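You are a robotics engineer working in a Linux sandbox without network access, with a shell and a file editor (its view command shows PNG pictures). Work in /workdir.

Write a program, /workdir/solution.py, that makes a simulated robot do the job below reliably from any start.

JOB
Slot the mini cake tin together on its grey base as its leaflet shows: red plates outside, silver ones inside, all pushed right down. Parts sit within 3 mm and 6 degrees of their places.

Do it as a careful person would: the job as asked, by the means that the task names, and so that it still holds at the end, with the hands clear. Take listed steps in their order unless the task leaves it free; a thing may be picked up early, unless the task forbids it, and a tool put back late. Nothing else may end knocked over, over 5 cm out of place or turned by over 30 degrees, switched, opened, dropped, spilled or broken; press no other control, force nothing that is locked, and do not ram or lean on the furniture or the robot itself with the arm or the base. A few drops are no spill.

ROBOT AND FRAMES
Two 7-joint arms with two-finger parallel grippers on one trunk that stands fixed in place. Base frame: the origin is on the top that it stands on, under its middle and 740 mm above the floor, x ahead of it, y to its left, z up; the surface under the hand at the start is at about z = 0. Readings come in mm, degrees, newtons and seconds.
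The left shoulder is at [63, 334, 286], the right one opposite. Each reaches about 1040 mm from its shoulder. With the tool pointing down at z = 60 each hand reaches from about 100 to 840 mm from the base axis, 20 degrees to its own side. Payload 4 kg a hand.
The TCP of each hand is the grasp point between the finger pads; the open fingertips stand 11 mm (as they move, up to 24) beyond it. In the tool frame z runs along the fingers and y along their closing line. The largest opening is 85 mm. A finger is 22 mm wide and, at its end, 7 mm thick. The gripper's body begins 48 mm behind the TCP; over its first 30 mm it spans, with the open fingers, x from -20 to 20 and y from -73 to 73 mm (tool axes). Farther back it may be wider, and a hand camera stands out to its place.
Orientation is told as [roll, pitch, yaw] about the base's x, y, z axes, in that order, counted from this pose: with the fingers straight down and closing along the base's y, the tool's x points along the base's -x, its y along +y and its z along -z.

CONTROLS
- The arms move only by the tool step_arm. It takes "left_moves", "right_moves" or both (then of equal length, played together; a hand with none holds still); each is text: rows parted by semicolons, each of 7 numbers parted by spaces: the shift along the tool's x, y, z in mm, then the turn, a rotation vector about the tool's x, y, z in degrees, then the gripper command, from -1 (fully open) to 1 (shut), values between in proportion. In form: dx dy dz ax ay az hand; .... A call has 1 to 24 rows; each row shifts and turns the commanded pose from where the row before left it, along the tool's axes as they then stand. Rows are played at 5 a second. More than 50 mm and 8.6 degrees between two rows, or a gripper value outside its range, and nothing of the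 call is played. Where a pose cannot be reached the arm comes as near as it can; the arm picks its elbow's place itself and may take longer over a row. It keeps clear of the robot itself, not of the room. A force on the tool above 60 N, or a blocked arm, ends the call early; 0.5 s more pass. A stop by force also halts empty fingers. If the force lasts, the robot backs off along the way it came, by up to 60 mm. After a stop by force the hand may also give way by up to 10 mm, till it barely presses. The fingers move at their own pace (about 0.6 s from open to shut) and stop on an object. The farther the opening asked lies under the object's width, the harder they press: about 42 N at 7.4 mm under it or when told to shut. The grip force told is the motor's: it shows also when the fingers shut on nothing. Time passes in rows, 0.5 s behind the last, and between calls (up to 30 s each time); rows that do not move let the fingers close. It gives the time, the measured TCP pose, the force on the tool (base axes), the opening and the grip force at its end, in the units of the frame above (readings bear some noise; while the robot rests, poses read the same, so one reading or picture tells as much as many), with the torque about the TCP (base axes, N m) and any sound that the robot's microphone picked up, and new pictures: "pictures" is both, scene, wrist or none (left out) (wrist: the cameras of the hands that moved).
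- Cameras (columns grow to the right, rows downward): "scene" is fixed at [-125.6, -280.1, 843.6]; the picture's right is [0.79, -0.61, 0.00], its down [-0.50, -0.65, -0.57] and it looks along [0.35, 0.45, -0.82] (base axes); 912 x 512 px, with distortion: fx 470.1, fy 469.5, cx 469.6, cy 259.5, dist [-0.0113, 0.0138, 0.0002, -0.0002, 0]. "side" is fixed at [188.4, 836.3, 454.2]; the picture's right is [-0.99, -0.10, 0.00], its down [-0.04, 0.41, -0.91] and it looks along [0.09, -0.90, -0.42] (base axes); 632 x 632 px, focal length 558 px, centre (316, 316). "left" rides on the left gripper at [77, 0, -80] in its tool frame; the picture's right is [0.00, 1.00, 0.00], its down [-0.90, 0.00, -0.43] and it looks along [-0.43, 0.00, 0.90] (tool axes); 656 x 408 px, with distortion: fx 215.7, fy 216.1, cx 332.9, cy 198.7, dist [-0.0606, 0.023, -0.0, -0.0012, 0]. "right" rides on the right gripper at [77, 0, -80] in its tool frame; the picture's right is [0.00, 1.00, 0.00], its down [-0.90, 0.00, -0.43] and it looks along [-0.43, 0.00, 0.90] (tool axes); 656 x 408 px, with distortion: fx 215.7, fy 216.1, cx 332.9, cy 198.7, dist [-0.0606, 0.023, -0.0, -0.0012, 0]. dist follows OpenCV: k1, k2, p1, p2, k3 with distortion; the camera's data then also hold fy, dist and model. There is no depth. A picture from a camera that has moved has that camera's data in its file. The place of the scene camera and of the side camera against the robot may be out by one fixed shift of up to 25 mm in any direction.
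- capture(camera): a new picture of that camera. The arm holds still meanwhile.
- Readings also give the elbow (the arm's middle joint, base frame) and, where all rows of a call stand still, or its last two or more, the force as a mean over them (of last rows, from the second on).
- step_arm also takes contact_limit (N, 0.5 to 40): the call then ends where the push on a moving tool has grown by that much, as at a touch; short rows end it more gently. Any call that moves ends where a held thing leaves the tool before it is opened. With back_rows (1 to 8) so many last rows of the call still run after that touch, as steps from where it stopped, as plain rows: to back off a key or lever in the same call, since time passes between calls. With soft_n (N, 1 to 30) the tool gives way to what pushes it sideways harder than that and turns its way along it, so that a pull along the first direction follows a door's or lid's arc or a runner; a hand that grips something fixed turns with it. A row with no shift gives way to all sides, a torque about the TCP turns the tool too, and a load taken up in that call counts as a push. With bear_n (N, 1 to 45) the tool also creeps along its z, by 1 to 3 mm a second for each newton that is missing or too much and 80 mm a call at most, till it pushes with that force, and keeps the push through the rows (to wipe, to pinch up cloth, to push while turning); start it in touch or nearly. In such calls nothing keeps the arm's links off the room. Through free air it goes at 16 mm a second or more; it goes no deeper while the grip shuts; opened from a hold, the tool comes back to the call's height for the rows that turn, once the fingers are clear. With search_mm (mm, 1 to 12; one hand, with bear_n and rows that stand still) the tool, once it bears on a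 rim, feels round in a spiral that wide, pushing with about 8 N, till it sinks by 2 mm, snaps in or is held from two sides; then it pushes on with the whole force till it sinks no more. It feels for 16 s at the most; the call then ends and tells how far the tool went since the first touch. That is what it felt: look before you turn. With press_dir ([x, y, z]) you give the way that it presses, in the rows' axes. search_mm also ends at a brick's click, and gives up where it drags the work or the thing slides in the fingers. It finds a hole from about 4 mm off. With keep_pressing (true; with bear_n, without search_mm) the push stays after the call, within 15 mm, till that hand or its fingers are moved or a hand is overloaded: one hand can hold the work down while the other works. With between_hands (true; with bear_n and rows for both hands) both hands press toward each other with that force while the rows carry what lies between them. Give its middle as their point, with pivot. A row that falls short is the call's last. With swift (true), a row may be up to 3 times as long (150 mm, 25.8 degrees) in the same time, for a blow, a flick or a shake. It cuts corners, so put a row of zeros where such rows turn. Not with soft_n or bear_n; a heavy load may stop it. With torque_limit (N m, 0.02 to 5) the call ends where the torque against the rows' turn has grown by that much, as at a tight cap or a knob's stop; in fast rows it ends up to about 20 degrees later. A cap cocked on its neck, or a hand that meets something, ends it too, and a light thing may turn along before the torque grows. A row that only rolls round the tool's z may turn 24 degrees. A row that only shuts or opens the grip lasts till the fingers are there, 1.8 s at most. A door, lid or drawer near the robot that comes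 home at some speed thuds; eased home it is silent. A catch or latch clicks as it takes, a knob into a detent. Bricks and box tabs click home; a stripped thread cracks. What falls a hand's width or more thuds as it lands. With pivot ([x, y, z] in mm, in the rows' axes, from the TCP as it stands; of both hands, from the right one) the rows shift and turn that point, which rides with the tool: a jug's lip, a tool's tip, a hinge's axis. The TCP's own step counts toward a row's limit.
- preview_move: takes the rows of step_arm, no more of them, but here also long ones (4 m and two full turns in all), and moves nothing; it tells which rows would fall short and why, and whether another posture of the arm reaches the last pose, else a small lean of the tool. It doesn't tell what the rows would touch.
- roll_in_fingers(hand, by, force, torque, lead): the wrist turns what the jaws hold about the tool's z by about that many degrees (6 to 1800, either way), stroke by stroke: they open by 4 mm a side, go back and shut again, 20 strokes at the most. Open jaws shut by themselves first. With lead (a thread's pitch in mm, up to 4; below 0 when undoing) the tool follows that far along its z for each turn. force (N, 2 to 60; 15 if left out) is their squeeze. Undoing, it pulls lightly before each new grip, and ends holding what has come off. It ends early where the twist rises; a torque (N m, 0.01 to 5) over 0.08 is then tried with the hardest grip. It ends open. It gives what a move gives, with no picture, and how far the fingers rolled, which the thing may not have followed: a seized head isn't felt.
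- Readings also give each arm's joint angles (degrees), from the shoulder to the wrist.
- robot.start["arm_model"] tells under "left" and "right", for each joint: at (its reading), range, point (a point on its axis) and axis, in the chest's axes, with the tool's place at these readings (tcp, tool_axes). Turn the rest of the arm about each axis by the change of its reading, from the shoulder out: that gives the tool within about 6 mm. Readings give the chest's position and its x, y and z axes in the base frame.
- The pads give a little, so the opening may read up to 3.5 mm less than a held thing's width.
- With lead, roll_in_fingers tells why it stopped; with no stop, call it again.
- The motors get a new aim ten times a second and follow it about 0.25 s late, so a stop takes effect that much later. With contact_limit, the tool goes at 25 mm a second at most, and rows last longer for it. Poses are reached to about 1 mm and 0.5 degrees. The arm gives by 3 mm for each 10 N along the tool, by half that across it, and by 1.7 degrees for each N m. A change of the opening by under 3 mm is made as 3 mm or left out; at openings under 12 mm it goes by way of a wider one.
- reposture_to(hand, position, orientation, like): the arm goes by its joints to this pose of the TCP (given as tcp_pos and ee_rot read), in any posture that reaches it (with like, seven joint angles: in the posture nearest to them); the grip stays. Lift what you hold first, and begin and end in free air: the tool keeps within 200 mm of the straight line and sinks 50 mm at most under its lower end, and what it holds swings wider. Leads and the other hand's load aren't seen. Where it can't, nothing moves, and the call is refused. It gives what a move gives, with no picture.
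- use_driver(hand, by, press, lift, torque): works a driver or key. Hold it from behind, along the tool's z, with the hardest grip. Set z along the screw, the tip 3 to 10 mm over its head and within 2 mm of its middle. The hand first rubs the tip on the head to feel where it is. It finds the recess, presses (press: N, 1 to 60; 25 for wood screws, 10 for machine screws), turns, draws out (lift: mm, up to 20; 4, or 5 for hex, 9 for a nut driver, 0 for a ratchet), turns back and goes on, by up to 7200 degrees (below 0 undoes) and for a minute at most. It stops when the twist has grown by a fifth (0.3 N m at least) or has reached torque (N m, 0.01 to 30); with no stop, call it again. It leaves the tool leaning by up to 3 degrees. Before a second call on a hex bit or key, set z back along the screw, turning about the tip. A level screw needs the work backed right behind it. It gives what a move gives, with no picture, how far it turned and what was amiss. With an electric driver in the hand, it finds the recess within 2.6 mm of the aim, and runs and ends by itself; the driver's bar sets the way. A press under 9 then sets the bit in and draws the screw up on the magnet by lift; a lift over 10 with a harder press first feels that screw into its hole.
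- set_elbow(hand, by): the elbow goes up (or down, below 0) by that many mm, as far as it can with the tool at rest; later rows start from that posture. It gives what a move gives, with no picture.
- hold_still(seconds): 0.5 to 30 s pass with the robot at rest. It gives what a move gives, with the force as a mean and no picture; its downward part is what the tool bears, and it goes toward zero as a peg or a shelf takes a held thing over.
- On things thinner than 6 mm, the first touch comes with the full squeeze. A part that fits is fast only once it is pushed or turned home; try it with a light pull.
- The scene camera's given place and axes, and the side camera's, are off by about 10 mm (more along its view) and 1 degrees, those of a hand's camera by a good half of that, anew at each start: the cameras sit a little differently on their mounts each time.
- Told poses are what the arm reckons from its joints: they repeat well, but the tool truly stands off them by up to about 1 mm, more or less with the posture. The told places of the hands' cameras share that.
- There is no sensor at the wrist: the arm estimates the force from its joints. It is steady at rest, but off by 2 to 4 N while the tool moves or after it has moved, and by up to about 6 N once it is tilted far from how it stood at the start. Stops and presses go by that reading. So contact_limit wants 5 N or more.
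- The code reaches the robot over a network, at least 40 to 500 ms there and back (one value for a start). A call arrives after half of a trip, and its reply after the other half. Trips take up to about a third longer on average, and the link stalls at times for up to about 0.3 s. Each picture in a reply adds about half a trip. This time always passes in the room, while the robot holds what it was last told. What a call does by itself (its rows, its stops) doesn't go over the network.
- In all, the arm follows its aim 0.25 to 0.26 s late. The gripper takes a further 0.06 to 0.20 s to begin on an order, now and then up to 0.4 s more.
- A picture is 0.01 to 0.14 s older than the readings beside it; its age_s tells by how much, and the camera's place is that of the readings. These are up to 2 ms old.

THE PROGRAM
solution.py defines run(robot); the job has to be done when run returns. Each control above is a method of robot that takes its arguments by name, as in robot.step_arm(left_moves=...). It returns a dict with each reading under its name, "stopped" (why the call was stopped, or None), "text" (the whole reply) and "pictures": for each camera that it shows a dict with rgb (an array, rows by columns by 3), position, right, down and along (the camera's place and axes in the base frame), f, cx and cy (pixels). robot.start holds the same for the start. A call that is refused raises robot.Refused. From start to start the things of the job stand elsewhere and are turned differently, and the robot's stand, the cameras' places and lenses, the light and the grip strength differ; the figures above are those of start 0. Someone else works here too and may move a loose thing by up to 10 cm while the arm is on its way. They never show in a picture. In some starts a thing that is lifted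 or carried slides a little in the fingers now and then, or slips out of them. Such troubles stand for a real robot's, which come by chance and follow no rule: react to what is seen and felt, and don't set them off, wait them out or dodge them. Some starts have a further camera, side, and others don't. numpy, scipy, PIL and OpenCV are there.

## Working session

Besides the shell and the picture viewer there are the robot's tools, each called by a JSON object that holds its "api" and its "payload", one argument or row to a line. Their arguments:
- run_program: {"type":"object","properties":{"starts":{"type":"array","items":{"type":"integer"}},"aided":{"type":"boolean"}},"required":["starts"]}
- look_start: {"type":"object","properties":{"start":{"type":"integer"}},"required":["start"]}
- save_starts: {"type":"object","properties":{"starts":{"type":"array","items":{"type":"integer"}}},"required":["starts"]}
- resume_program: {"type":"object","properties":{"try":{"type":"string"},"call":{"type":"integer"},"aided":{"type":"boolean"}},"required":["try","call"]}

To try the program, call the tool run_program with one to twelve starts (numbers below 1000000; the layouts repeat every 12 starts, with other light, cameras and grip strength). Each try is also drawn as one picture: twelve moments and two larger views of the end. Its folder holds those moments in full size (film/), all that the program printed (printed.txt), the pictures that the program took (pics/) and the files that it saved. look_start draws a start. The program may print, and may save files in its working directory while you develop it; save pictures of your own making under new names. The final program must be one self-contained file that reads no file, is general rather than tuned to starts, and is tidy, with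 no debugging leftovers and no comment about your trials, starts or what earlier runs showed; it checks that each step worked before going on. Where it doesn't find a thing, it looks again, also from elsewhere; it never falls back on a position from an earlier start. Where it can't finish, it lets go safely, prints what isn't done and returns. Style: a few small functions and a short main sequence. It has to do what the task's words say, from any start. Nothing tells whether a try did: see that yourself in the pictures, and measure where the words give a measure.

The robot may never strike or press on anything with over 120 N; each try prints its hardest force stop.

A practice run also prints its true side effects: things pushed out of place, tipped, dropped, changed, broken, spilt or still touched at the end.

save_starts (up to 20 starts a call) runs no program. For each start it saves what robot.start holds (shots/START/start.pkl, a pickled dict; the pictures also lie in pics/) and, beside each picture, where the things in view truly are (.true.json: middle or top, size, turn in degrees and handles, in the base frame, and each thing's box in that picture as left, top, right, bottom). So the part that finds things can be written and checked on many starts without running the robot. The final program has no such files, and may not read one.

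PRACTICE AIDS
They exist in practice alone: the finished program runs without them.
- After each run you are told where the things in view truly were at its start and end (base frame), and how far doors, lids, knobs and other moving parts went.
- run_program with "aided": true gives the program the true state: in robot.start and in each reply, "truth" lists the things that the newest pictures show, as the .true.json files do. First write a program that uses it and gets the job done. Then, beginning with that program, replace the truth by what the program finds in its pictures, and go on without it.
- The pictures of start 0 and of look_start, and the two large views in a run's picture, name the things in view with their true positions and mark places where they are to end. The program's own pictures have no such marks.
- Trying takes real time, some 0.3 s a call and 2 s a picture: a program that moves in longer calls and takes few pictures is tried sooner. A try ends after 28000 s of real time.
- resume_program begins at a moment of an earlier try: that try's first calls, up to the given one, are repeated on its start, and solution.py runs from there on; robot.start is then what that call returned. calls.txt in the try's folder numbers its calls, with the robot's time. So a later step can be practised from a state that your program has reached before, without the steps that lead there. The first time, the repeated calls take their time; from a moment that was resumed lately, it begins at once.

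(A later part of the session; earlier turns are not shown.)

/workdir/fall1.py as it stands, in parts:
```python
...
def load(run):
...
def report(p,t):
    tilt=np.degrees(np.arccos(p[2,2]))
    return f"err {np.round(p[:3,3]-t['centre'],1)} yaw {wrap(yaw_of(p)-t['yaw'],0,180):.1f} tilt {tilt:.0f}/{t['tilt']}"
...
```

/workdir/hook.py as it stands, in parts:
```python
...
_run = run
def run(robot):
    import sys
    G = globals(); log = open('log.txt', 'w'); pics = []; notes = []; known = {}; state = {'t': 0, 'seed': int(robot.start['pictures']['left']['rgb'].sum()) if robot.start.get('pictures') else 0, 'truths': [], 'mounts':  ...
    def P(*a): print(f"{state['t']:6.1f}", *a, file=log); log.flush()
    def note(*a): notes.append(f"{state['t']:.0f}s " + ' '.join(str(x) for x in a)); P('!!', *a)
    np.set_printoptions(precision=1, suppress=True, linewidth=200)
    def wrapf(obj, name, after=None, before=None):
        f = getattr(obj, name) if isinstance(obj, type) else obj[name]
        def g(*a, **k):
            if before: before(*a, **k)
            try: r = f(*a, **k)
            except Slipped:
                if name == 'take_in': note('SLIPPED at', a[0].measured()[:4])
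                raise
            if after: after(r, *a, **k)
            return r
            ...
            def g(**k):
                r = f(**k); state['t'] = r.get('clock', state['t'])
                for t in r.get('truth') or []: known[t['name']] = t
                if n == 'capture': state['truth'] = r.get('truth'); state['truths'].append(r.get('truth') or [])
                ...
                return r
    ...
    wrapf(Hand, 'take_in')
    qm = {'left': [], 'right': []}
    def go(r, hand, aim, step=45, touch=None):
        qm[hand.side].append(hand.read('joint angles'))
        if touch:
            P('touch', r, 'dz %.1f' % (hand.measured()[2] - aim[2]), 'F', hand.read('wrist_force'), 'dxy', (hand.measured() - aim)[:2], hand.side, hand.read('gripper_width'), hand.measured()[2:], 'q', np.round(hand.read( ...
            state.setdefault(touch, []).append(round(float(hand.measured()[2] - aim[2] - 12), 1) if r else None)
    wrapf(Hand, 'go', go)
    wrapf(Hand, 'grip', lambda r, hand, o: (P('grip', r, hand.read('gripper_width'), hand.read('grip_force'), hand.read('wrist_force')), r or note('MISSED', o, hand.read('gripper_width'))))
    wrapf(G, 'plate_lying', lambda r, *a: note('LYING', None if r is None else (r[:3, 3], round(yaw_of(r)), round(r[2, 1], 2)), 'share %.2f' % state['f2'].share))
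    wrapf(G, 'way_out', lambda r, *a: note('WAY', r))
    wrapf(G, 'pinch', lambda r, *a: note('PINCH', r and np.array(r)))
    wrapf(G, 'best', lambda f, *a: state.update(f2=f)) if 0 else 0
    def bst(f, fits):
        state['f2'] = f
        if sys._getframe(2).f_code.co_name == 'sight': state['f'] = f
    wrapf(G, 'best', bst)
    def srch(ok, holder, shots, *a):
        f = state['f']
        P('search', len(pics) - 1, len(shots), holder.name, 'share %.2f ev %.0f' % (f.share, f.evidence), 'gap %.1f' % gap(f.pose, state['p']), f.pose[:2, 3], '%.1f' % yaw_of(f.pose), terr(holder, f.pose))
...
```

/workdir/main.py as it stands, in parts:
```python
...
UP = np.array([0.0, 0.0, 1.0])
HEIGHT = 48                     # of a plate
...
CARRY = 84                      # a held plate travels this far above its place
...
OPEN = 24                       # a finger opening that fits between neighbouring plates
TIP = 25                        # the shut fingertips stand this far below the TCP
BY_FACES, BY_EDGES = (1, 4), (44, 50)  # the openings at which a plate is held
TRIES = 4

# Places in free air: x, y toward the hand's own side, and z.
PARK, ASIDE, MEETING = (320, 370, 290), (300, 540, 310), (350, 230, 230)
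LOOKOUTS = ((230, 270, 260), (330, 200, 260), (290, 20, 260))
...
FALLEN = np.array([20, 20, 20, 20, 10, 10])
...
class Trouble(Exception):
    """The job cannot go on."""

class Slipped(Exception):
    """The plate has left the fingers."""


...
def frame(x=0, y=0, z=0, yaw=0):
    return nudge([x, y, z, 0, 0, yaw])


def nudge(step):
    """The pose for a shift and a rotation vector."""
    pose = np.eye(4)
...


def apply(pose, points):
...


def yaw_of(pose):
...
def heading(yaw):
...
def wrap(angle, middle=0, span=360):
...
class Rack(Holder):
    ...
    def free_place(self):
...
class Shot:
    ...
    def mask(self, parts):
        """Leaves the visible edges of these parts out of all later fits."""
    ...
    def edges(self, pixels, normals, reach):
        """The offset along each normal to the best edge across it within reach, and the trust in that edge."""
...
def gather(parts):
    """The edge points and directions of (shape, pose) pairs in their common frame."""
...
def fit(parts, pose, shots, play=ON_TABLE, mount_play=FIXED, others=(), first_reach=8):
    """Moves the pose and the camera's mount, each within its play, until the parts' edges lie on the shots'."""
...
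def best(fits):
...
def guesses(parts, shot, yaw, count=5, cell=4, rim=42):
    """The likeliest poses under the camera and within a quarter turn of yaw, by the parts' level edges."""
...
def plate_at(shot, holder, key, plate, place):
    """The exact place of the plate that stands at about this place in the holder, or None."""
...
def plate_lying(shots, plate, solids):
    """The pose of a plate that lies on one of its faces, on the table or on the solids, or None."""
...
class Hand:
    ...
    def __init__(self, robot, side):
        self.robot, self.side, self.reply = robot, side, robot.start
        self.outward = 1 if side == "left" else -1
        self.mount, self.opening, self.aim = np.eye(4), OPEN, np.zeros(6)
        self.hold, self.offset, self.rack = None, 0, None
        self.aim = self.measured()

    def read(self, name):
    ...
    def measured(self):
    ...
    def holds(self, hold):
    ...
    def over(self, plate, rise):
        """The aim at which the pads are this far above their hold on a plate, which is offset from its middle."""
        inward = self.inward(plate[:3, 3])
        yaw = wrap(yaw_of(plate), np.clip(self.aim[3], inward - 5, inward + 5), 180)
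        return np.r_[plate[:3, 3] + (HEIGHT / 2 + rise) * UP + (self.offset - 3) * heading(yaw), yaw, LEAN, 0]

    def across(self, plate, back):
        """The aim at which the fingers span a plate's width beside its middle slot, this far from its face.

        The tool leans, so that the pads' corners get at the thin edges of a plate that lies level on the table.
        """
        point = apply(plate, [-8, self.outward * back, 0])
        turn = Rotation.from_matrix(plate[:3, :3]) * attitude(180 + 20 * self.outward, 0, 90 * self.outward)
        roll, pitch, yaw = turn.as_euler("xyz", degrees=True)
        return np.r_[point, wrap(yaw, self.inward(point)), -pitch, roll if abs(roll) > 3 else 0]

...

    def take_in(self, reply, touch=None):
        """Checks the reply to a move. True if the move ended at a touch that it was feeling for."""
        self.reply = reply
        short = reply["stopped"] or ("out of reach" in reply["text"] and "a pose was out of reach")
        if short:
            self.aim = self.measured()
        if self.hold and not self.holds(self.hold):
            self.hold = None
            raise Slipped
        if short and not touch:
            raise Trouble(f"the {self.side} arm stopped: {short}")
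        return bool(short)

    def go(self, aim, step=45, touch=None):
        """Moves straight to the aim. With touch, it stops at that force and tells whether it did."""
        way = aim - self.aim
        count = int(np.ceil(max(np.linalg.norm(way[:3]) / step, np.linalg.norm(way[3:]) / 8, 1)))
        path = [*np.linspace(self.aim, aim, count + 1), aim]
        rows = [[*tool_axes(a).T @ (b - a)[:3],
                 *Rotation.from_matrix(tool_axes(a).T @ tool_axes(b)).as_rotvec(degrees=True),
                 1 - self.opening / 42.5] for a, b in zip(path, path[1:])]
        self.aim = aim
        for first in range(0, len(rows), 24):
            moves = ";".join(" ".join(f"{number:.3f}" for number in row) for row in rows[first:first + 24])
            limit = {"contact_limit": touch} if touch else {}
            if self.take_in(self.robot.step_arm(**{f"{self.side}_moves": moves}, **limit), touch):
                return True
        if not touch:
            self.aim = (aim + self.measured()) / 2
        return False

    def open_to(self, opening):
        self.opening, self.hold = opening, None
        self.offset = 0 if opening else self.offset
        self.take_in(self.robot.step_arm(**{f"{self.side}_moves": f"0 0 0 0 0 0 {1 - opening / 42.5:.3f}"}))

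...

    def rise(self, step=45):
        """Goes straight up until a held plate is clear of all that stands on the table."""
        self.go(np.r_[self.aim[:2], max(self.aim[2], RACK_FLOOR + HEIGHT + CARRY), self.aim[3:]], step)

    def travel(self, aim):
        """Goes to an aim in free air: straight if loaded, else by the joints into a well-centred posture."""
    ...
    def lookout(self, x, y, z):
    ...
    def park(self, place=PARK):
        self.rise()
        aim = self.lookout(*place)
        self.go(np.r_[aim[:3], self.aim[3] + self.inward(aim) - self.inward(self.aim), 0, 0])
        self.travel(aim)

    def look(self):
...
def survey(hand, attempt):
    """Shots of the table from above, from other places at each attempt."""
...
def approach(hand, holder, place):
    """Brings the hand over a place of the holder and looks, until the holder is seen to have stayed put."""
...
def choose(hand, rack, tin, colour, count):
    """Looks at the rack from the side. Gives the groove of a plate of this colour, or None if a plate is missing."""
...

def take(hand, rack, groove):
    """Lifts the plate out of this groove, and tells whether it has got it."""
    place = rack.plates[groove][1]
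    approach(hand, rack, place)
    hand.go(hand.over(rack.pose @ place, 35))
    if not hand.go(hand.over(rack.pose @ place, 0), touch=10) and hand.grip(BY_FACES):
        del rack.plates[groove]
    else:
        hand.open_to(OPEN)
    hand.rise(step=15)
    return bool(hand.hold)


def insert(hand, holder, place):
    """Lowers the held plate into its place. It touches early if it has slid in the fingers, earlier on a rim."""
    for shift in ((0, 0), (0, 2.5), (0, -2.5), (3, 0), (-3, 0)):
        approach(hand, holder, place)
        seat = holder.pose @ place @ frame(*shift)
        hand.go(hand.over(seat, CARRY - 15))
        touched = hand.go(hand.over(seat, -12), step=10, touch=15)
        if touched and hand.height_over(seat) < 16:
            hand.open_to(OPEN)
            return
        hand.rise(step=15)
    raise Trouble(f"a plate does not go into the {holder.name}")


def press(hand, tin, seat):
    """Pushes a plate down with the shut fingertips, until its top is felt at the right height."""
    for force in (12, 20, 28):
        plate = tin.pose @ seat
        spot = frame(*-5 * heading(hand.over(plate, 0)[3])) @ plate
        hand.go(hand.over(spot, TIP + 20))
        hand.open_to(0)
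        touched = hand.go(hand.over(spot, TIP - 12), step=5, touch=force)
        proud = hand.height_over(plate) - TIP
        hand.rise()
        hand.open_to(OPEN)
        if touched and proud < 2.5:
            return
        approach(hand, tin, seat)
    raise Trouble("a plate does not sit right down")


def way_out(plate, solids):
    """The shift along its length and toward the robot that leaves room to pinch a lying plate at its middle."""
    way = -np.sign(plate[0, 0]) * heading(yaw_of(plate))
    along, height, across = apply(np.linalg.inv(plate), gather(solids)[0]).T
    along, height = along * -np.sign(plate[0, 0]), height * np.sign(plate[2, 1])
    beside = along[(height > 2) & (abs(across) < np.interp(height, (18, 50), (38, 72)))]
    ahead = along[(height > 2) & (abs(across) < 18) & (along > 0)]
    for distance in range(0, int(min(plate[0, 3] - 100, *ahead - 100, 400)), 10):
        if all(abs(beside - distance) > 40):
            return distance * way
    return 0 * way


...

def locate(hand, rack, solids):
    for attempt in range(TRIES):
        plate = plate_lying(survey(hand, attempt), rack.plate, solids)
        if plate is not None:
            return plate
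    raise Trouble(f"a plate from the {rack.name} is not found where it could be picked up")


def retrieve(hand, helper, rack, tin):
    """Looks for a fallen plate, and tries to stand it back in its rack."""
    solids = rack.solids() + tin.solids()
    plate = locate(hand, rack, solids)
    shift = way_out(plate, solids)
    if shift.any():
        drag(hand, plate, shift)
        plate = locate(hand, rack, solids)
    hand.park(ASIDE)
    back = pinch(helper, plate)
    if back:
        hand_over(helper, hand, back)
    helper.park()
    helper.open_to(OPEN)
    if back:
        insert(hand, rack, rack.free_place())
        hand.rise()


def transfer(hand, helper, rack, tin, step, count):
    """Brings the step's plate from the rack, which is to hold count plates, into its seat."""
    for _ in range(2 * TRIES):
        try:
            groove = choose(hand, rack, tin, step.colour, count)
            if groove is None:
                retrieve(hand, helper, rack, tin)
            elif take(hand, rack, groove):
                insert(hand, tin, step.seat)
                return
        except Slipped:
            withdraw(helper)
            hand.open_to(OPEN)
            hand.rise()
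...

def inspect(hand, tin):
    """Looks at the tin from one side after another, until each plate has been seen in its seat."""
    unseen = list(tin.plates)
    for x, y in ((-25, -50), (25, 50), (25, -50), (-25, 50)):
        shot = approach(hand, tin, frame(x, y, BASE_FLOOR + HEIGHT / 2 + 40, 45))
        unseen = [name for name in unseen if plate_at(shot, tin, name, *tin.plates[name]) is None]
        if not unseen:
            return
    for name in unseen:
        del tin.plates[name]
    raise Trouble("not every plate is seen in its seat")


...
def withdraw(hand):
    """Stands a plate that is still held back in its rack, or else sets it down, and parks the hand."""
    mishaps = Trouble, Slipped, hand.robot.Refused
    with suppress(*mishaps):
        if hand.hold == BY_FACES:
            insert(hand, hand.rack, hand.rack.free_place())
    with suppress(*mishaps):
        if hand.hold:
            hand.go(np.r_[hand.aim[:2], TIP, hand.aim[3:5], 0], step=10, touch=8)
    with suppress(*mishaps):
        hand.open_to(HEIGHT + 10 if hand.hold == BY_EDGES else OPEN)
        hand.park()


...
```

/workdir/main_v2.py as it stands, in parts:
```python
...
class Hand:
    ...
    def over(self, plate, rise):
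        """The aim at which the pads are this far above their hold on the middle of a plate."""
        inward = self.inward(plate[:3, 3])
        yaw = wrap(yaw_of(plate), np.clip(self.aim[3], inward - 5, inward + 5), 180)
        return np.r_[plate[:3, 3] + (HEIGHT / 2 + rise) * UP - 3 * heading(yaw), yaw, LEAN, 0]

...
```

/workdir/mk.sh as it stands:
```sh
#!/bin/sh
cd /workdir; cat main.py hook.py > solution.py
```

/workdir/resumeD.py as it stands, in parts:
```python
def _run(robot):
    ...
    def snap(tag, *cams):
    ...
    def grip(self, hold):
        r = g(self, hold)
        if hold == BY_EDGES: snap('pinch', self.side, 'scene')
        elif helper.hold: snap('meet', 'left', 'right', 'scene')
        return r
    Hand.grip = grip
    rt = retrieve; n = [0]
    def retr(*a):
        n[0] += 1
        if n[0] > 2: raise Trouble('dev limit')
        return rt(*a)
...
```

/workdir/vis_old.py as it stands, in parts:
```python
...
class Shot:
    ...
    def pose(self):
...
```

{"api": "resume_program", "payload": {
  "try": "016_start32",
  "call": 146,
  "aided": true
}}

```text
start 32: the program ran to its end; ended at 490 s after 84 calls; force stops 0; side effects: none; picture: runs/034_start32/film.png
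truly, at the start (base frame, mm): cake tin base middle [317.0, 65.0, 13.0], turned -84.0 degrees; long tin side middle [292.0, 353.0, 32.0], turned 0.0 degrees; long tin divider middle [292.0, 387.0, 32.0], turned 0.0 degrees; long tin divider middle [293.0, 285.0, 32.0], turned 0.0 degrees; long tin side middle [293.0, 319.0, 32.0], turned 0.0 degrees; short tin side middle [379.0, -206.0, 32.0], turned 15.0 degrees; short tin divider middle [397.0, -271.0, 32.0], turned 15.0 degrees; short tin divider middle [370.0, -173.0, 32.0], turned 15.0 degrees; short tin divider middle [388.0, -238.0, 32.0], turned 15.0 degrees; short tin side middle [361.0, -140.0, 32.0], turned 15.0 degrees; mini cake tin leaflet middle [563.0, 157.0, 133.0], turned -89.0 degrees; short plate rack middle [379.0, -206.0, 12.0], turned 15.0 degrees; long plate rack middle [293.0, 336.0, 12.0], turned 0.0 degrees; pusher middle [320.0, -345.0, 42.0], turned -90.0 degrees; pusher middle [321.0, -416.0, 42.0], turned -90.0 degrees; pusher block middle [320.0, -380.0, 16.0], turned -90.0 degrees
truly, at the end (base frame, mm): cake tin base middle [317.0, 65.0, 13.0], turned -84.0 degrees; long tin side middle [392.0, 73.0, 28.0], turned -84.0 degrees; long tin divider middle [342.0, 68.0, 28.0], turned -84.0 degrees; long tin divider middle [292.0, 63.0, 28.0], turned -84.0 degrees; long tin side middle [242.0, 58.0, 28.0], turned -84.0 degrees; short tin side middle [379.0, -205.0, 32.0], turned 16.0 degrees; short tin divider middle [322.0, 15.0, 28.0], turned -174.0 degrees; short tin divider middle [317.0, 65.0, 28.0], turned 6.0 degrees; short tin divider middle [388.0, -238.0, 32.0], turned 16.0 degrees; short tin side middle [360.0, -140.0, 32.0], turned 16.0 degrees; pusher middle [320.0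, -345.0, 42.0], turned -90.0 degrees; pusher middle [321.0, -416.0, 42.0], turned -90.0 degrees; pusher block middle [320.0, -380.0, 16.0], turned -90.0 degrees; push pop tube middle [230.0, -335.0, 33.0], turned -90.0 degrees; push pop tube middle [230.0, -420.0, 33.0], turned -90.0 degrees; long plate rack middle [292.0, 334.0, 12.0], turned 0.0 degrees
RECOVERED
318s LYING (array([324.9, -96.1,   2.3]), 8, np.float64(-1.0)) share 0.85
318s WAY [-128.9  -17.1   -0. ]
356s LYING (array([ 197. , -113.2,    2.5]), 8, np.float64(-1.0)) share 0.72
400s PINCH 21.320187828570656
t=490 fakes=0 pics=13 ins=[-0.8 0.3] press=[0.3] grasp=[]
```

{"api": "resume_program", "payload": {
  "try": "016_start30",
  "call": 182,
  "aided": true
}}

```text
start 30: the program ran to its end; ended at 644 s after 102 calls; force stops 0; side effects: none; picture: runs/035_start30/film.png
truly, at the start (base frame, mm): cake tin base middle [302.0, 70.0, 13.0], turned -173.0 degrees; long tin side middle [347.0, 329.0, 32.0], turned -13.0 degrees; long tin divider middle [354.0, 362.0, 32.0], turned -13.0 degrees; long tin divider middle [331.0, 263.0, 32.0], turned -13.0 degrees; long tin side middle [339.0, 296.0, 32.0], turned -13.0 degrees; short tin side middle [381.0, -188.0, 32.0], turned -39.0 degrees; short tin divider middle [339.0, -241.0, 32.0], turned -39.0 degrees; short tin divider middle [403.0, -161.0, 32.0], turned -39.0 degrees; short tin divider middle [360.0, -214.0, 32.0], turned -39.0 degrees; short tin side middle [424.0, -135.0, 32.0], turned -39.0 degrees; short plate rack middle [381.0, -188.0, 12.0], turned -39.0 degrees; long plate rack middle [343.0, 313.0, 12.0], turned -13.0 degrees; mini cake tin leaflet middle [610.0, 97.0, 133.0], turned -89.0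 degrees; pusher middle [320.0, -345.0, 42.0], turned -90.0 degrees; pusher middle [321.0, -416.0, 42.0], turned -90.0 degrees; pusher block middle [320.0, -380.0, 16.0], turned -90.0 degrees
truly, at the end (base frame, mm): cake tin base middle [302.0, 70.0, 13.0], turned -173.0 degrees; long tin side middle [293.0, 144.0, 28.0], turned 7.0 degrees; long tin divider middle [299.0, 95.0, 28.0], turned 7.0 degrees; long tin divider middle [306.0, 45.0, 28.0], turned 7.0 degrees; long tin side middle [312.0, -4.0, 28.0], turned 7.0 degrees; short tin side middle [380.0, -189.0, 32.0], turned -39.0 degrees; short tin divider middle [302.0, 70.0, 28.0], turned 97.0 degrees; short tin divider middle [253.0, 64.0, 28.0], turned 97.0 degrees; short tin divider middle [352.0, 76.0, 28.0], turned 97.0 degrees; short tin side middle [338.0, -274.0, 19.0], turned -157.0 degrees; pusher middle [319.0, -345.0, 42.0], turned -89.0 degrees; pusher middle [320.0, -417.0, 42.0], turned -89.0 degrees; pusher block middle [320.0, -381.0, 16.0], turned -89.0 degrees; push pop tube middle [230.0, -335.0, 33.0], turned -90.0 degrees; push pop tube middle [230.0, -420.0, 33.0], turned -90.0 degrees; long plate rack middle [343.0, 312.0, 12.0], turned -13.0 degrees
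Stopped dev limit
413s LYING (array([416.6, -47.5,   0.6]), 6, np.float64(-1.0)) share 0.75
413s WAY [-268.5  -28.6   -0. ]
449s LYING (array([149.7, -74.1,   0.6]), 6, np.float64(-1.0)) share 0.67
488s SLIPPED at [ 156.4  -72.5  138.7 -354.9]
528s LYING None share 0.46
547s LYING (array([149.8, -92.1,   2. ]), -11, np.float64(-1.0)) share 0.67
547s WAY [-0.  0.  0.]
588s PINCH 21.785201019109167
597s SLIPPED at [ 341.9 -209.6  229.5 -160.1]
t=644 fakes=0 pics=23 ins=None press=None grasp=[]
```

{"api": "resume_program", "payload": {
  "try": "016_start31",
  "call": 212,
  "aided": true
}}

```text
start 31: the program ran to its end; ended at 689 s after 72 calls; force stops 0; side effects: none; picture: runs/036_start31/film.png
truly, at the start (base frame, mm): cake tin base middle [276.0, 76.0, 13.0], turned 27.0 degrees; long tin side middle [278.0, 376.0, 32.0], turned -2.0 degrees; long tin divider middle [279.0, 410.0, 32.0], turned -2.0 degrees; long tin divider middle [275.0, 308.0, 32.0], turned -2.0 degrees; long tin side middle [277.0, 342.0, 32.0], turned -2.0 degrees; short tin side middle [276.0, -179.0, 32.0], turned 15.0 degrees; short tin divider middle [293.0, -245.0, 32.0], turned 15.0 degrees; short tin divider middle [267.0, -147.0, 32.0], turned 15.0 degrees; short tin divider middle [284.0, -212.0, 32.0], turned 15.0 degrees; short tin side middle [258.0, -114.0, 32.0], turned 15.0 degrees; mini cake tin leaflet middle [590.0, 86.0, 133.0], turned -91.0 degrees; long plate rack middle [277.0, 359.0, 12.0], turned -2.0 degrees; short plate rack middle [276.0, -179.0, 12.0], turned 15.0 degrees; pusher middle [320.0, -345.0, 42.0], turned -90.0 degrees; pusher middle [321.0, -416.0, 42.0], turned -90.0 degrees; pusher block middle [320.0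, -380.0, 16.0], turned -90.0 degrees
truly, at the end (base frame, mm): cake tin base middle [276.0, 76.0, 13.0], turned 27.0 degrees; long tin side middle [242.0, 144.0, 28.0], turned 27.0 degrees; long tin divider middle [265.0, 99.0, 28.0], turned 27.0 degrees; long tin divider middle [288.0, 55.0, 28.0], turned 27.0 degrees; long tin side middle [310.0, 10.0, 28.0], turned 27.0 degrees; short tin side middle [365.0, 122.0, 28.0], turned 117.0 degrees; short tin divider middle [276.0, 76.0, 28.0], turned 117.0 degrees; short tin divider middle [320.0, 100.0, 28.0], turned 117.0 degrees; short tin divider middle [231.0, 55.0, 28.0], turned 117.0 degrees; short tin side middle [245.0, -63.0, 14.0], turned 32.0 degrees; pusher middle [320.0, -345.0, 42.0], turned -90.0 degrees; pusher middle [321.0, -416.0, 42.0], turned -90.0 degrees; pusher block middle [320.0, -380.0, 16.0], turned -90.0 degrees; push pop tube middle [230.0, -335.0, 33.0], turned -90.0 degrees; push pop tube middle [230.0, -420.0, 33.0], turned -90.0 degrees; long plate rack middle [277.0, 357.0, 12.0], turned -2.0 degrees
Stopped dev limit
527s LYING (array([245.3, -63.9,  14. ]), 30, np.float64(-0.82)) share 0.62
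527s WAY [-0. -0. -0.]
567s MISSED (44, 50) 0.0
570s PINCH None
602s LYING (array([245.1, -63.8,  13.9]), 30, np.float64(-0.82)) share 0.62
602s WAY [-0. -0. -0.]
645s MISSED (44, 50) 0.0
648s PINCH None
664s RELOOK rack of short plates share 0.77 gap 9.9
t=688 fakes=0 pics=16 ins=None press=None grasp=[]
```

{"api": "resume_program", "payload": {
  "try": "016_start33",
  "call": 105,
  "aided": true
}}

```text
start 33: the program ran to its end; ended at 448 s after 82 calls; force stops 0; side effects: none; picture: runs/037_start33/film.png
truly, at the start (base frame, mm): cake tin base middle [303.0, 55.0, 13.0], turned -90.0 degrees; long tin side middle [329.0, 308.0, 32.0], turned -22.0 degrees; long tin divider middle [341.0, 339.0, 32.0], turned -22.0 degrees; long tin divider middle [303.0, 244.0, 32.0], turned -22.0 degrees; long tin side middle [316.0, 276.0, 32.0], turned -22.0 degrees; short tin side middle [226.0, -200.0, 32.0], turned 17.0 degrees; short tin divider middle [246.0, -265.0, 32.0], turned 17.0 degrees; short tin divider middle [215.0, -168.0, 32.0], turned 17.0 degrees; short tin divider middle [236.0, -233.0, 32.0], turned 17.0 degrees; short tin side middle [205.0, -135.0, 32.0], turned 17.0 degrees; mini cake tin leaflet middle [567.0, 40.0, 133.0], turned -90.0 degrees; long plate rack middle [322.0, 292.0, 12.0], turned -22.0 degrees; short plate rack middle [226.0, -200.0, 12.0], turned 17.0 degrees; pusher middle [270.0, -395.0, 42.0], turned -90.0 degrees
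truly, at the end (base frame, mm): cake tin base middle [303.0, 55.0, 13.0], turned -90.0 degrees; long tin side middle [377.0, 55.0, 28.0], turned 90.0 degrees; long tin divider middle [277.0, 56.0, 28.0], turned -90.0 degrees; long tin divider middle [327.0, 54.0, 28.0], turned -90.0 degrees; long tin side middle [228.0, 55.0, 28.0], turned -90.0 degrees; short tin side middle [226.0, -200.0, 32.0], turned 17.0 degrees; short tin divider middle [246.0, -265.0, 32.0], turned 17.0 degrees; short tin divider middle [215.0, -168.0, 32.0], turned 17.0 degrees; short tin divider middle [236.0, -233.0, 32.0], turned 17.0 degrees; short tin side middle [205.0, -135.0, 32.0], turned 17.0 degrees; pusher middle [270.0, -395.0, 42.0], turned -90.0 degrees; pusher middle [271.0, -466.0, 42.0], turned -90.0 degrees; pusher block middle [270.0, -430.0, 16.0], turned -90.0 degrees; long plate rack middle [322.0, 292.0, 12.0], turned -22.0 degrees; push pop tube middle [180.0, -385.0, 33.0], turned -90.0 degrees; push pop tube middle [180.0, -470.0, 33.0], turned -90.0 degrees
RECOVERED
268s LYING (array([328. , 212.4,  26.7]), -46, np.float64(1.0)) share 0.79
268s WAY [-14.   14.3   0. ]
308s LYING (array([316. , 225.6,  26.4]), -46, np.float64(1.0)) share 0.73
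351s PINCH 15.106237140821797
t=448 fakes=0 pics=13 ins=[-4.1 6.5] press=[0.1] grasp=[]
```

{"api": "resume_program", "payload": {
  "try": "016_start34",
  "call": 105,
  "aided": true
}}

```text
start 34: the program ran to its end; ended at 435 s after 68 calls; force stops 0; side effects: none; picture: runs/038_start34/film.png
truly, at the start (base frame, mm): cake tin base middle [295.0, 15.0, 13.0], turned -83.0 degrees; long tin side middle [234.0, 278.0, 32.0], turned -16.0 degrees; long tin divider middle [243.0, 311.0, 32.0], turned -16.0 degrees; long tin divider middle [215.0, 213.0, 32.0], turned -16.0 degrees; long tin side middle [225.0, 245.0, 32.0], turned -16.0 degrees; short tin side middle [345.0, -253.0, 32.0], turned -12.0 degrees; short tin divider middle [331.0, -319.0, 32.0], turned -12.0 degrees; short tin divider middle [352.0, -219.0, 32.0], turned -12.0 degrees; short tin divider middle [338.0, -286.0, 32.0], turned -12.0 degrees; short tin side middle [359.0, -186.0, 32.0], turned -12.0 degrees; mini cake tin leaflet middle [560.0, 64.0, 133.0], turned -88.0 degrees; short plate rack middle [345.0, -253.0, 12.0], turned -12.0 degrees; pusher middle [270.0, -395.0, 42.0], turned -90.0 degrees; pusher middle [271.0, -466.0, 42.0], turned -90.0 degrees; pusher block middle [270.0, -430.0, 16.0], turned -90.0 degrees; push pop leaflet middle [519.0, -630.0, 133.0], turned -90.0 degrees
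truly, at the end (base frame, mm): cake tin base middle [294.0, 15.0, 13.0], turned -83.0 degrees; long tin side middle [368.0, 24.0, 28.0], turned 97.0 degrees; long tin divider middle [270.0, 12.0, 28.0], turned -83.0 degrees; long tin divider middle [319.0, 19.0, 28.0], turned -83.0 degrees; long tin side middle [219.0, 6.0, 28.0], turned -83.0 degrees; short tin side middle [345.0, -253.0, 32.0], turned -12.0 degrees; short tin divider middle [331.0, -319.0, 32.0], turned -12.0 degrees; short tin divider middle [352.0, -219.0, 32.0], turned -12.0 degrees; short tin divider middle [338.0, -286.0, 32.0], turned -12.0 degrees; short tin side middle [359.0, -186.0, 32.0], turned -12.0 degrees; pusher middle [270.0, -395.0, 42.0], turned -90.0 degrees; pusher middle [271.0, -466.0, 42.0], turned -90.0 degrees; pusher block middle [270.0, -430.0, 16.0], turned -90.0 degrees; push pop tube middle [180.0, -385.0, 33.0], turned -90.0 degrees; short plate rack middle [345.0, -253.0, 12.0], turned -12.0 degrees; push pop tube middle [180.0, -470.0, 33.0], turned -90.0 degrees
RECOVERED
286s LYING (array([240.2, 208.6,  26.5]), -27, np.float64(1.0)) share 0.70
286s WAY [-0.  0.  0.]
332s PINCH 13.203172193016808
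t=435 fakes=0 pics=10 ins=[0.7 -0.5] press=[0.6] grasp=[]
```

```bash
cd /workdir; cat fall2.py; python - <<'E'
import pickle, numpy as np
for r in ('034_start32','037_start33','038_start34'):
    q = pickle.load(open(f'runs/{r}/q.pkl','rb'))
    for s in q:
        a = np.array(q[s]); print(r, s, a.min(0).round(), a.max(0).round())
E
python - <<'E'
import pickle
s = pickle.load(open('/workdir/shots/0/start.pkl','rb'))
print([j['range'] for j in s['arm_model']['left']['joints']] if 'joints' in s['arm_model']['left'] else s['arm_model']['left'])
E
```

```text
from fall1 import *
import main
_b=main.best
last={}
def b(f): f=list(f); last['f']=_b(f); last['all']=f; return last['f']
main.best=b
for st in map(int,sys.argv[1:]):
    d,shots,rack,tin=load(f'016_start{st}'); t0=time.time()
    p=plate_lying(shots[:3],rack.plate,rack.solids()+tin.solids()); f=last['f']
    far=[g for g in last['all'] if np.linalg.norm(g.pose[:3,3]-d['truth']['centre'])>60 and abs(g.pose[2,1])>.7]
    print(st,'%.0fs'%(time.time()-t0),p is not None,'ev %.0f sh %.2f'%(f.evidence,f.share),report(f.pose,d['truth']),'hits',sum(gap(g.pose,f.pose)<4 and g.evidence>.93*f.evidence for g in last['all']),'false max share %.2f'%max(g.share for g in far),flush=True)
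034_start32 left [  54.   18.  -10.   59. -170.   45.  -69.] [ 95.  58. 121. 139. -15. 109. 125.]
034_start32 right [-34.  -5. -18.  84. -10.  25. -55.] [ 46.  44.  44. 131.   9.  91.  42.]
037_start33 left [-33.  -5. -23.  85.  -1.  38. -56.] [ 47.  44.  40. 125.  28.  91.  48.]
037_start33 right [  55.   19.    1.   57. -171.   49.  -68.] [ 96.  58. 120. 139. -17. 109.  96.]
038_start34 left [-44.  -4. -36.  84.  -1.  29. -56.] [ 47.  47.  44. 138.  28.  92.  41.]
038_start34 right [  62.   22.    4.   57. -172.   52.  -66.] [ 97.  60. 121. 140. -19. 110. 113.]
{'at': [35.53, 23.67, 59.48, 87.31, -20.43, 80.5, -154.8], 'range': [[-175.0, 175.0], [-126.0, 126.0], [-175.0, 175.0], [2.0, 145.0], [-175.0, 175.0], [-117.0, 117.0], [-175.0, 175.0]], 'point': [[60.0, 330.0, -128.3], [63.1, 334.4, 0.0], [135.6, 290.5, 192.7], [206.5, 235.8, 383.2], [394.9, 317.7, 347.5], [489.7, 362.0, 330.5], [490.3, 362.3, 163.0]], 'axis': [[0.0, 0.0, -1.0], [0.5812, 0.8138, 0.0], [0.3267, -0.2333, 0.9159], [-0.347, 0.8718, 0.3459], [0.8935, 0.4194, -0.1607], [-0.4247, 0.9053, 0.0014], [0.0033, 0.0032, -1.0]], 'slides': [False, False, False, False, False, False, False], 'tcp': [490.8, 362.8, 21.0], 'tool_axes': [[-1.0, 0.0013, -0.0033], [0.0013, 1.0, 0.0032], [0.0033, 0.0032, -1.0]]}
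```

```bash
cd /workdir; cat fall1.py | head -30; cat > fall3.py <<'E'
from fall1 import *
import main
for st in map(int,sys.argv[1:]):
    d,shots,rack,tin=load(f'016_start{st}'); t0=time.time(); shots=shots[:3]
    solids=rack.solids()+tin.solids(); plate=rack.plate
    for shot in shots: shot.mask(solids)
    out=[]
    for h,roll in ((5,-90),(5,90),(45,-90),(45,90),(28,0),(50,0),(74,0)):
        lie=nudge([0,0,h,roll,0,0])
        f=best(fit([(plate,np.eye(4))],g@lie,shots,FALLEN,others=solids,first_reach=12) for shot in shots for g in guesses([(plate,lie)],shot,0))
        out.append(f)
        print(st,h,roll,'ev %.0f sh %.2f'%(f.evidence,f.share),report(f.pose,d['truth']),'nz %.2f up %.2f'%(f.pose[2,1],f.pose[2,2]),flush=True)
E
python fall3.py 27 29 24
```

```text
import sys,time,pickle,copy,cv2,numpy as np
import main as M
from main import *
def load(run):
    d=pickle.load(open(f'runs/{run}/drop.pkl','rb'))
    shots=[Shot(p,m,o,False) for p,m,o in d['shots']]
    plan=leaflet(); long,short=plan
    rack=long if d['kind']=='long' else short
    rack.pose=d['rack'][0]; rack.plates={y:(rack.plate,p) for y,p in d['rack'][1].items()}
    tin=Holder('base',base_shape()); tin.pose=d['tin'][0]
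    tin.plates={k:((long if k.startswith('long') else short).plate,p) for k,p in d['tin'][1].items()}
    return d,shots,rack,tin
def report(p,t):
    tilt=np.degrees(np.arccos(p[2,2]))
    return f"err {np.round(p[:3,3]-t['centre'],1)} yaw {wrap(yaw_of(p)-t['yaw'],0,180):.1f} tilt {tilt:.0f}/{t['tilt']}"
if __name__=='__main__':
    _clear=Shot.clear
    def clear(self,px):
        ok=_clear(self,px)
        if hasattr(self,'free'):
            c=px.round().astype(int); ok&=self.free[c[...,1].clip(0,407),c[...,0].clip(0,655)]>0
        return ok
    Shot.clear=clear
    def masked(s,parts):
        s=copy.copy(s); pts,_=gather(parts); pts=pts[~hidden(s.pose[:3,3],pts,parts)]
        s.free=np.ones(s.image.shape[:2],np.uint8)
        for p in s.pixels(pts).round().astype(int): cv2.circle(s.free,p,2,0,-1)
        return s
    ANY=np.array([20,20,20,20,10,10])
    for st in map(int,sys.argv[2:]):
27 5 -90 ev 93 sh 0.38 err [-24.5   0.2  23.2] yaw -0.0 tilt 92/0 nz -1.00 up -0.03
27 5 90 ev 81 sh 0.36 err [-21.4   0.4  23. ] yaw -0.1 tilt 91/0 nz 1.00 up -0.01
27 45 -90 ev 62 sh 0.29 err [-21.4   3.3  24.2] yaw 0.9 tilt 89/0 nz -0.99 up 0.02
27 45 90 ev 66 sh 0.28 err [-21.4   4.4  23.3] yaw 0.7 tilt 90/0 nz 0.99 up -0.01
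27 28 0 ev 153 sh 0.31 err [ -3.8 -29.3   1.7] yaw 0.1 tilt 9/0 nz 0.15 up 0.99
27 50 0 ev 153 sh 0.32 err [ -3.9 -29.6   1.5] yaw -0.0 tilt 9/0 nz -0.15 up 0.99
27 74 0 ev 148 sh 0.29 err [-1.1  4.4  7.1] yaw -1.1 tilt 11/0 nz 0.15 up 0.98
29 5 -90 ev 115 sh 0.31 err [ -32.5 -292.8  -13.4] yaw 80.5 tilt 95/19 nz -1.00 up -0.08
29 5 90 ev 115 sh 0.30 err [ -32.5 -292.9  -13.4] yaw 80.5 tilt 94/19 nz 1.00 up -0.08
29 45 -90 ev 117 sh 0.31 err [ -32.5 -292.9  -13.4] yaw 80.5 tilt 95/19 nz -1.00 up -0.08
29 45 90 ev 115 sh 0.30 err [ -32.5 -292.9  -13.4] yaw 80.5 tilt 95/19 nz 1.00 up -0.08
29 28 0 ev 172 sh 0.00 err [116.4 123.9 -13.4] yaw 82.9 tilt 5/19 nz 0.09 up 1.00
29 50 0 ev 172 sh 0.00 err [117.  104.7 -12.6] yaw 82.9 tilt 5/19 nz 0.09 up 1.00
29 74 0 ev 171 sh 0.00 err [117.1 103.3 -12.9] yaw 83.0 tilt 5/19 nz 0.09 up 1.00
24 5 -90 ev 179 sh 0.29 err [  5.2 223.4 -33.6] yaw -19.9 tilt 93/0 nz -1.00 up -0.04
24 5 90 ev 151 sh 0.29 err [ 56.7 223.1 -33.3] yaw -20.3 tilt 87/0 nz 1.00 up 0.05
24 45 -90 ev 139 sh 0.00 err [-147.6  407.     0.6] yaw -19.6 tilt 87/0 nz -1.00 up 0.05
24 45 90 ev 155 sh 0.29 err [ 76.7 222.4 -32.5] yaw -21.0 tilt 87/0 nz 1.00 up 0.05
24 28 0 ev 221 sh 0.46 err [-1.   2.  -1.5] yaw -0.3 tilt 0/0 nz 0.00 up 1.00
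24 50 0 ev 222 sh 0.47 err [-1.   2.  -1.5] yaw -0.3 tilt 0/0 nz 0.00 up 1.00
24 74 0 ev 137 sh 0.06 err [-11.2  -4.3  33.3] yaw -0.2 tilt 1/0 nz -0.00 up 1.00
```

```bash
cd /workdir; python - <<'E'
from fall1 import *
ims=[]
for st in (27,29):
    d,shots,rack,tin=load(f'016_start{st}')
    c=np.array(d['truth']['centre'],float)
    print(st, 'tin', apply(np.linalg.inv(tin.pose),c).round(), 'rack', apply(np.linalg.inv(rack.pose),c).round(), list(tin.plates), list(rack.plates), yaw_of(tin.pose), yaw_of(rack.pose), d['truth'])
    ims.append(np.hstack([shots[i].data['rgb'][:,:,::-1] for i in (3,4)]))
cv2.imwrite('tmp.png',np.vstack(ims))
E
```

```text
27 tin [ -2. -50.  28.] rack [-96. 168.  28.] ['long silver plate at -25 mm', 'long silver plate at 25 mm', 'long red plate at -75 mm', 'long red plate at 75 mm'] [-34, 0, 34, 68] -3.016385124791914 -8.605922234996187 {'name': 'short tin divider', 'centre': [314.0, -10.0, 28.0], 'size': [174.0, 2.0, 48.0], 'yaw': 87.0, 'tilt': 0, 'foot_top_z': [4.0, 52.0]}
29 tin [199.   6.  47.] rack [-2. 66. 47.] ['long silver plate at -25 mm', 'long silver plate at 25 mm', 'long red plate at -75 mm', 'long red plate at 75 mm'] [-68, -34, 0, 68] -76.5954403205607 9.525977174507632 {'name': 'short tin divider', 'centre': [304.0, -168.0, 47.0], 'size': [174.0, 2.0, 48.0], 'yaw': 9.0, 'tilt': 19, 'foot_top_z': [24.0, 70.0]}
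```

View /workdir/tmp.png

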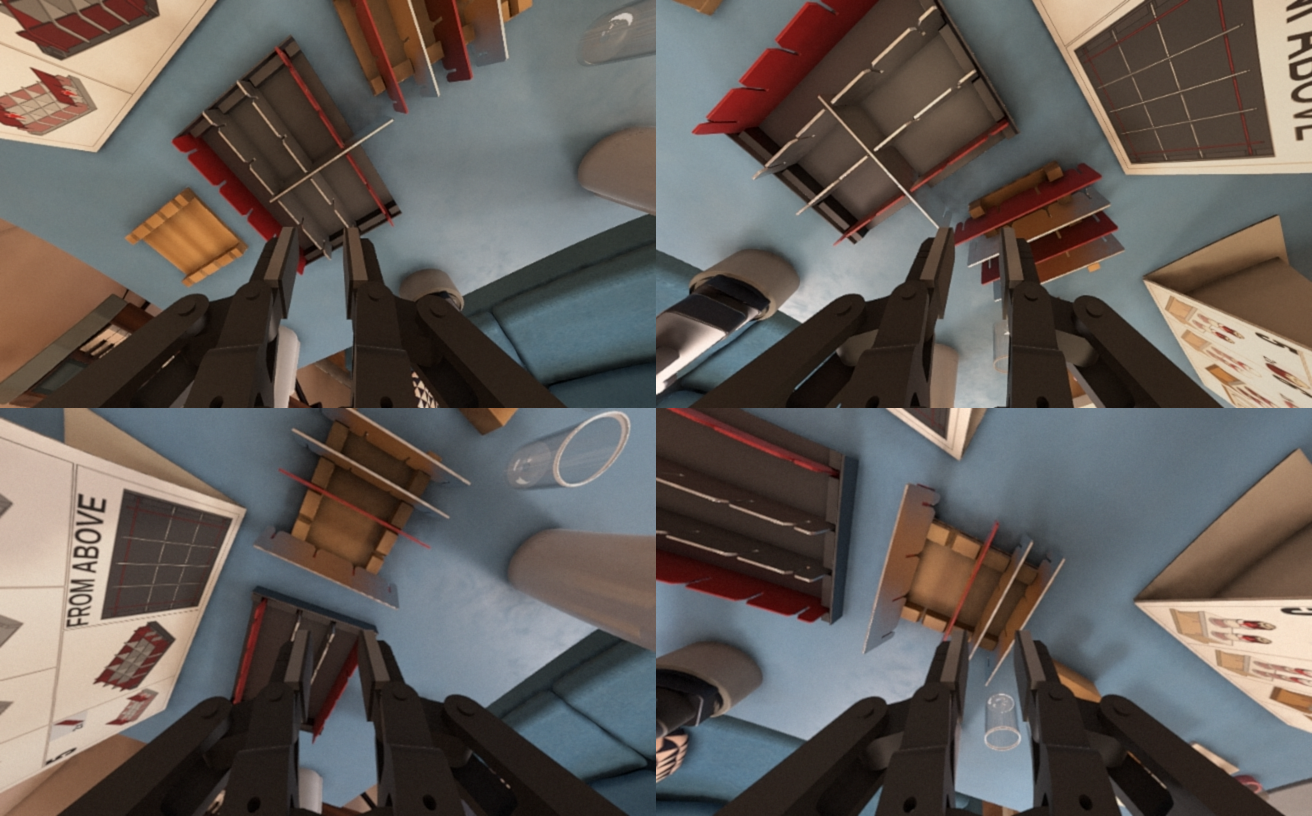

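```bash
cd /workdir; cp main.py main_v3b.py
python - <<'E'
s = open('main.py').read()
def swap(a, b):
    global s
    assert s.count(a) == 1, (s.count(a), a)
    s = s.replace(a, b)
def block(start, end, new):
    global s
    i, j = s.index(start), s.index(end)
    s = s[:i] + new + s[j:]

swap('''class Slipped(Exception):
    """The plate has left the fingers."""''', '''class NoGrip(Exception):
    """The fingers have missed the plate, or it has slipped out of them."""''')
swap("BY_FACES, BY_EDGES = (1, 4), (44, 50)  # the openings at which a plate is held\n",
     "PINCH_AT, TAKE_AT = -8, 54      # where along a fallen plate the helper and the working hand hold it\n"
     "BY_FACES, BY_EDGES = (1, 4), (44, 50)  # the openings at which a plate is held\n")
swap("(350, 230, 230)", "(350, 250, 180)")
swap("self.hold, self.offset, self.rack = None, 0, None", "self.hold, self.rack = None, None")
swap("their hold on a plate, which is offset from its middle.", "their hold on the middle of a plate.")
swap("+ (self.offset - 3) * heading(yaw)", "- 3 * heading(yaw)")
swap("[-8, self.outward * back, 0]", "[PINCH_AT, self.outward * back, 0]")
block("    def take_in(", "    def go(", '''    def take_in(self, reply, may_stop=False):
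        """Checks the reply to a move, and tells whether the move ended early."""
        self.reply = reply
        short = reply["stopped"] or ("out of reach" in reply["text"] and "a pose was out of reach")
        if short:
            self.aim = self.measured()
        if self.hold and not self.holds(self.hold):
            self.hold = None
            raise NoGrip
        if short and not may_stop:
            raise Trouble(f"the {self.side} arm stopped: {short}")
        return bool(short)

''')
swap('**limit), touch):', '**limit), may_stop=bool(touch)):')
block("    def open_to(", "    def rise(", '''    def bear_on(self, aim):
        """Feels its way toward the aim, and bears lightly on what it meets."""
        if self.go(aim, step=5, touch=8):
            self.go(np.r_[self.aim[:3] - 3 * UP, aim[3:]])

    def open_to(self, opening):
        self.opening, self.hold = opening, None
        row = f"0 0 0 0 0 0 {1 - opening / 42.5:.3f}"
        self.take_in(self.robot.step_arm(**{f"{self.side}_moves": row}), may_stop=True)

    def grip(self, hold):
        """Shuts the fingers, and opens them again unless they have got this hold on a plate."""
        opening = self.opening
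        self.open_to(0)
        if not self.holds(hold):
            self.open_to(opening)
            raise NoGrip
        self.hold = hold

''')
swap('''        self.rise()
        aim = self.lookout(*place)
''', '''        aim = self.lookout(*place)
        self.rise()
        self.go(np.r_[self.aim[:5], 0])
''')
block("def take(", "def insert(", '''def seize(hand, plate):
    """Comes down on an upright plate and grips it by its faces."""
    hand.go(hand.over(plate, 35))
    if hand.go(hand.over(plate, 0), touch=10):
        raise NoGrip
    hand.grip(BY_FACES)


def take(hand, rack, groove):
    """Lifts the plate out of this groove."""
    place = rack.plates[groove][1]
    approach(hand, rack, place)
    seize(hand, rack.pose @ place)
    del rack.plates[groove]
    hand.rise(step=15)


''')
block("def way_out(", "def inspect(", '''def locate(hand, rack, solids):
    """The pose of a plate that has fallen."""
    for attempt in range(TRIES):
        plate = plate_lying(survey(hand, attempt), rack.plate, solids)
        if plate is not None:
            return plate
    raise Trouble(f"a plate from the {rack.name} is not found where it could be picked up")


def way_out(plate, solids):
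    """The shift along its length and toward the robot that leaves room to pinch a lying plate."""
    level = frame(*plate[:3, 3], wrap(yaw_of(plate), 180, 180))
    along, across, height = apply(np.linalg.inv(level), gather(solids)[0]).T
    beside = along[(height > 2) & (abs(across) < np.interp(height, (18, 50), (38, 72)))]
    ahead = along[(height > 2) & (abs(across) < 12) & (along > 0)]
    distances = range(0, int(min([plate[0, 3], *ahead])) - 100, 10)
    return level[:3, 0] * next((d for d in distances if all(abs(beside - d) > 40)), 0)


def drag(hand, plate, shift):
    """Slides a lying plate along under the shut fingertips."""
    hand.open_to(0)
    hand.travel(hand.over(plate, CARRY))
    hand.bear_on(hand.over(plate, -15))
    hand.go(np.r_[hand.aim[:3] + shift, hand.aim[3:]], step=10)
    hand.rise()
    hand.open_to(OPEN)


def pinch(helper, plate):
    """Lifts a lying plate by its long edges. Gives the distance of the TCP from its face."""
    if plate[2, 1] * helper.outward < 0:
        plate = plate @ frame(yaw=180)
    helper.open_to(HEIGHT + 10)
    helper.travel(helper.across(plate, 150))
    helper.go(helper.across(plate, 90))
    helper.bear_on(helper.across(plate, 8))
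    helper.grip(BY_EDGES)
    back = abs(apply(np.linalg.inv(plate), helper.measured()[:3])[1])
    helper.rise(step=15)
    return back


def hand_over(helper, hand, back):
    """The helper turns the pinched plate upright, and the hand takes it from above."""
    plate = frame(*hand.lookout(*MEETING)[:3])
    upright = helper.across(plate, back)
    helper.go(np.r_[upright[:4], helper.aim[4], 0])
    helper.go(upright)
    hand.go(hand.over(plate @ frame(TAKE_AT), CARRY))
    seize(hand, plate @ frame(TAKE_AT))
    helper.open_to(HEIGHT + 20)
    helper.go(helper.across(plate, 60))


def retrieve(hand, helper, rack, tin):
    """Looks for a fallen plate, and tries to stand it back in its rack."""
    solids = rack.solids() + tin.solids()
    plate = locate(hand, rack, solids)
    shift = way_out(plate, solids)
    if shift.any():
        drag(hand, plate, shift)
        plate = locate(hand, rack, solids)
    hand.park(ASIDE)
    with suppress(NoGrip):
        hand_over(helper, hand, pinch(helper, plate))
    hand.park(ASIDE)
    withdraw(helper)
    if hand.hold:
        insert(hand, rack, rack.free_place() @ frame(TAKE_AT))
        hand.rise()
    else:
        hand.open_to(OPEN)


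def transfer(hand, helper, rack, tin, step, count):
    """Brings the step's plate from the rack, which is to hold count plates, into its seat."""
    for _ in range(2 * TRIES):
        try:
            groove = choose(hand, rack, tin, step.colour, count)
            if groove is None:
                retrieve(hand, helper, rack, tin)
            else:
                take(hand, rack, groove)
                insert(hand, tin, step.seat)
                return
        except NoGrip:
            hand.open_to(OPEN)
            hand.rise()
            shot = approach(hand, tin, step.seat @ frame(0, 40))
            if plate_at(shot, tin, step.name, rack.plate, step.seat) is not None:
                approach(hand, tin, step.seat)
                return
    raise Trouble(f"the {step.name} could not be brought to its seat")


''')
swap('''        hand.rise()
    else:
        hand.open_to(OPEN)


def transfer''', '''        hand.rise()


def transfer''')
block("    mishaps = ", "def run(", '''    mishaps = Trouble, NoGrip, hand.robot.Refused
    with suppress(*mishaps):
        if hand.hold == BY_FACES:
            insert(hand, hand.rack, hand.rack.free_place())
    with suppress(*mishaps):
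        if hand.hold:
            hand.go(np.r_[hand.aim[:2], TIP, hand.aim[3:5], 0], step=10, touch=8)
            hand.open_to(hand.hold[0] + 20)
    with suppress(*mishaps):
        hand.park()
        hand.open_to(OPEN)


''')
open('main.py', 'w').write(s)
s = open('hook.py').read()
s = s.replace('except Slipped:', 'except NoGrip:').replace("if name == 'take_in': note('SLIPPED at', a[0].measured()[:4])", "if name == 'take_in': note('SLIPPED at', a[0].side, a[0].measured()[:4])\n                if name == 'grip': note('MISSED', a[0].side, a[0].measured()[:3])")
s = s.replace(", r or note('MISSED', o, hand.read('gripper_width'))))", ",))")
s = s.replace("note('PINCH', r and np.array(r))", "note('PINCH %.1f' % r)")
open('hook.py', 'w').write(s)
s = open('resumeD.py').read()
s = s.replace("n[0] > 2", "n[0] > 4").replace("""        r = g(self, hold)
        if hold == BY_EDGES: snap('pinch', self.side, 'scene')
        elif helper.hold: snap('meet', 'left', 'right', 'scene')
        return r
""", """        try: g(self, hold)
        finally:
            if hold == BY_EDGES: snap('pinch', self.side, 'scene')
            elif helper.hold: snap('meet', 'left', 'right', 'scene')
""")
open('resumeD.py', 'w').write(s)
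E
grep -n Slipped main.py; ./mk.sh; cat resumeD.py >> solution.py; python -c "import solution"
```

```text
(no output)
```

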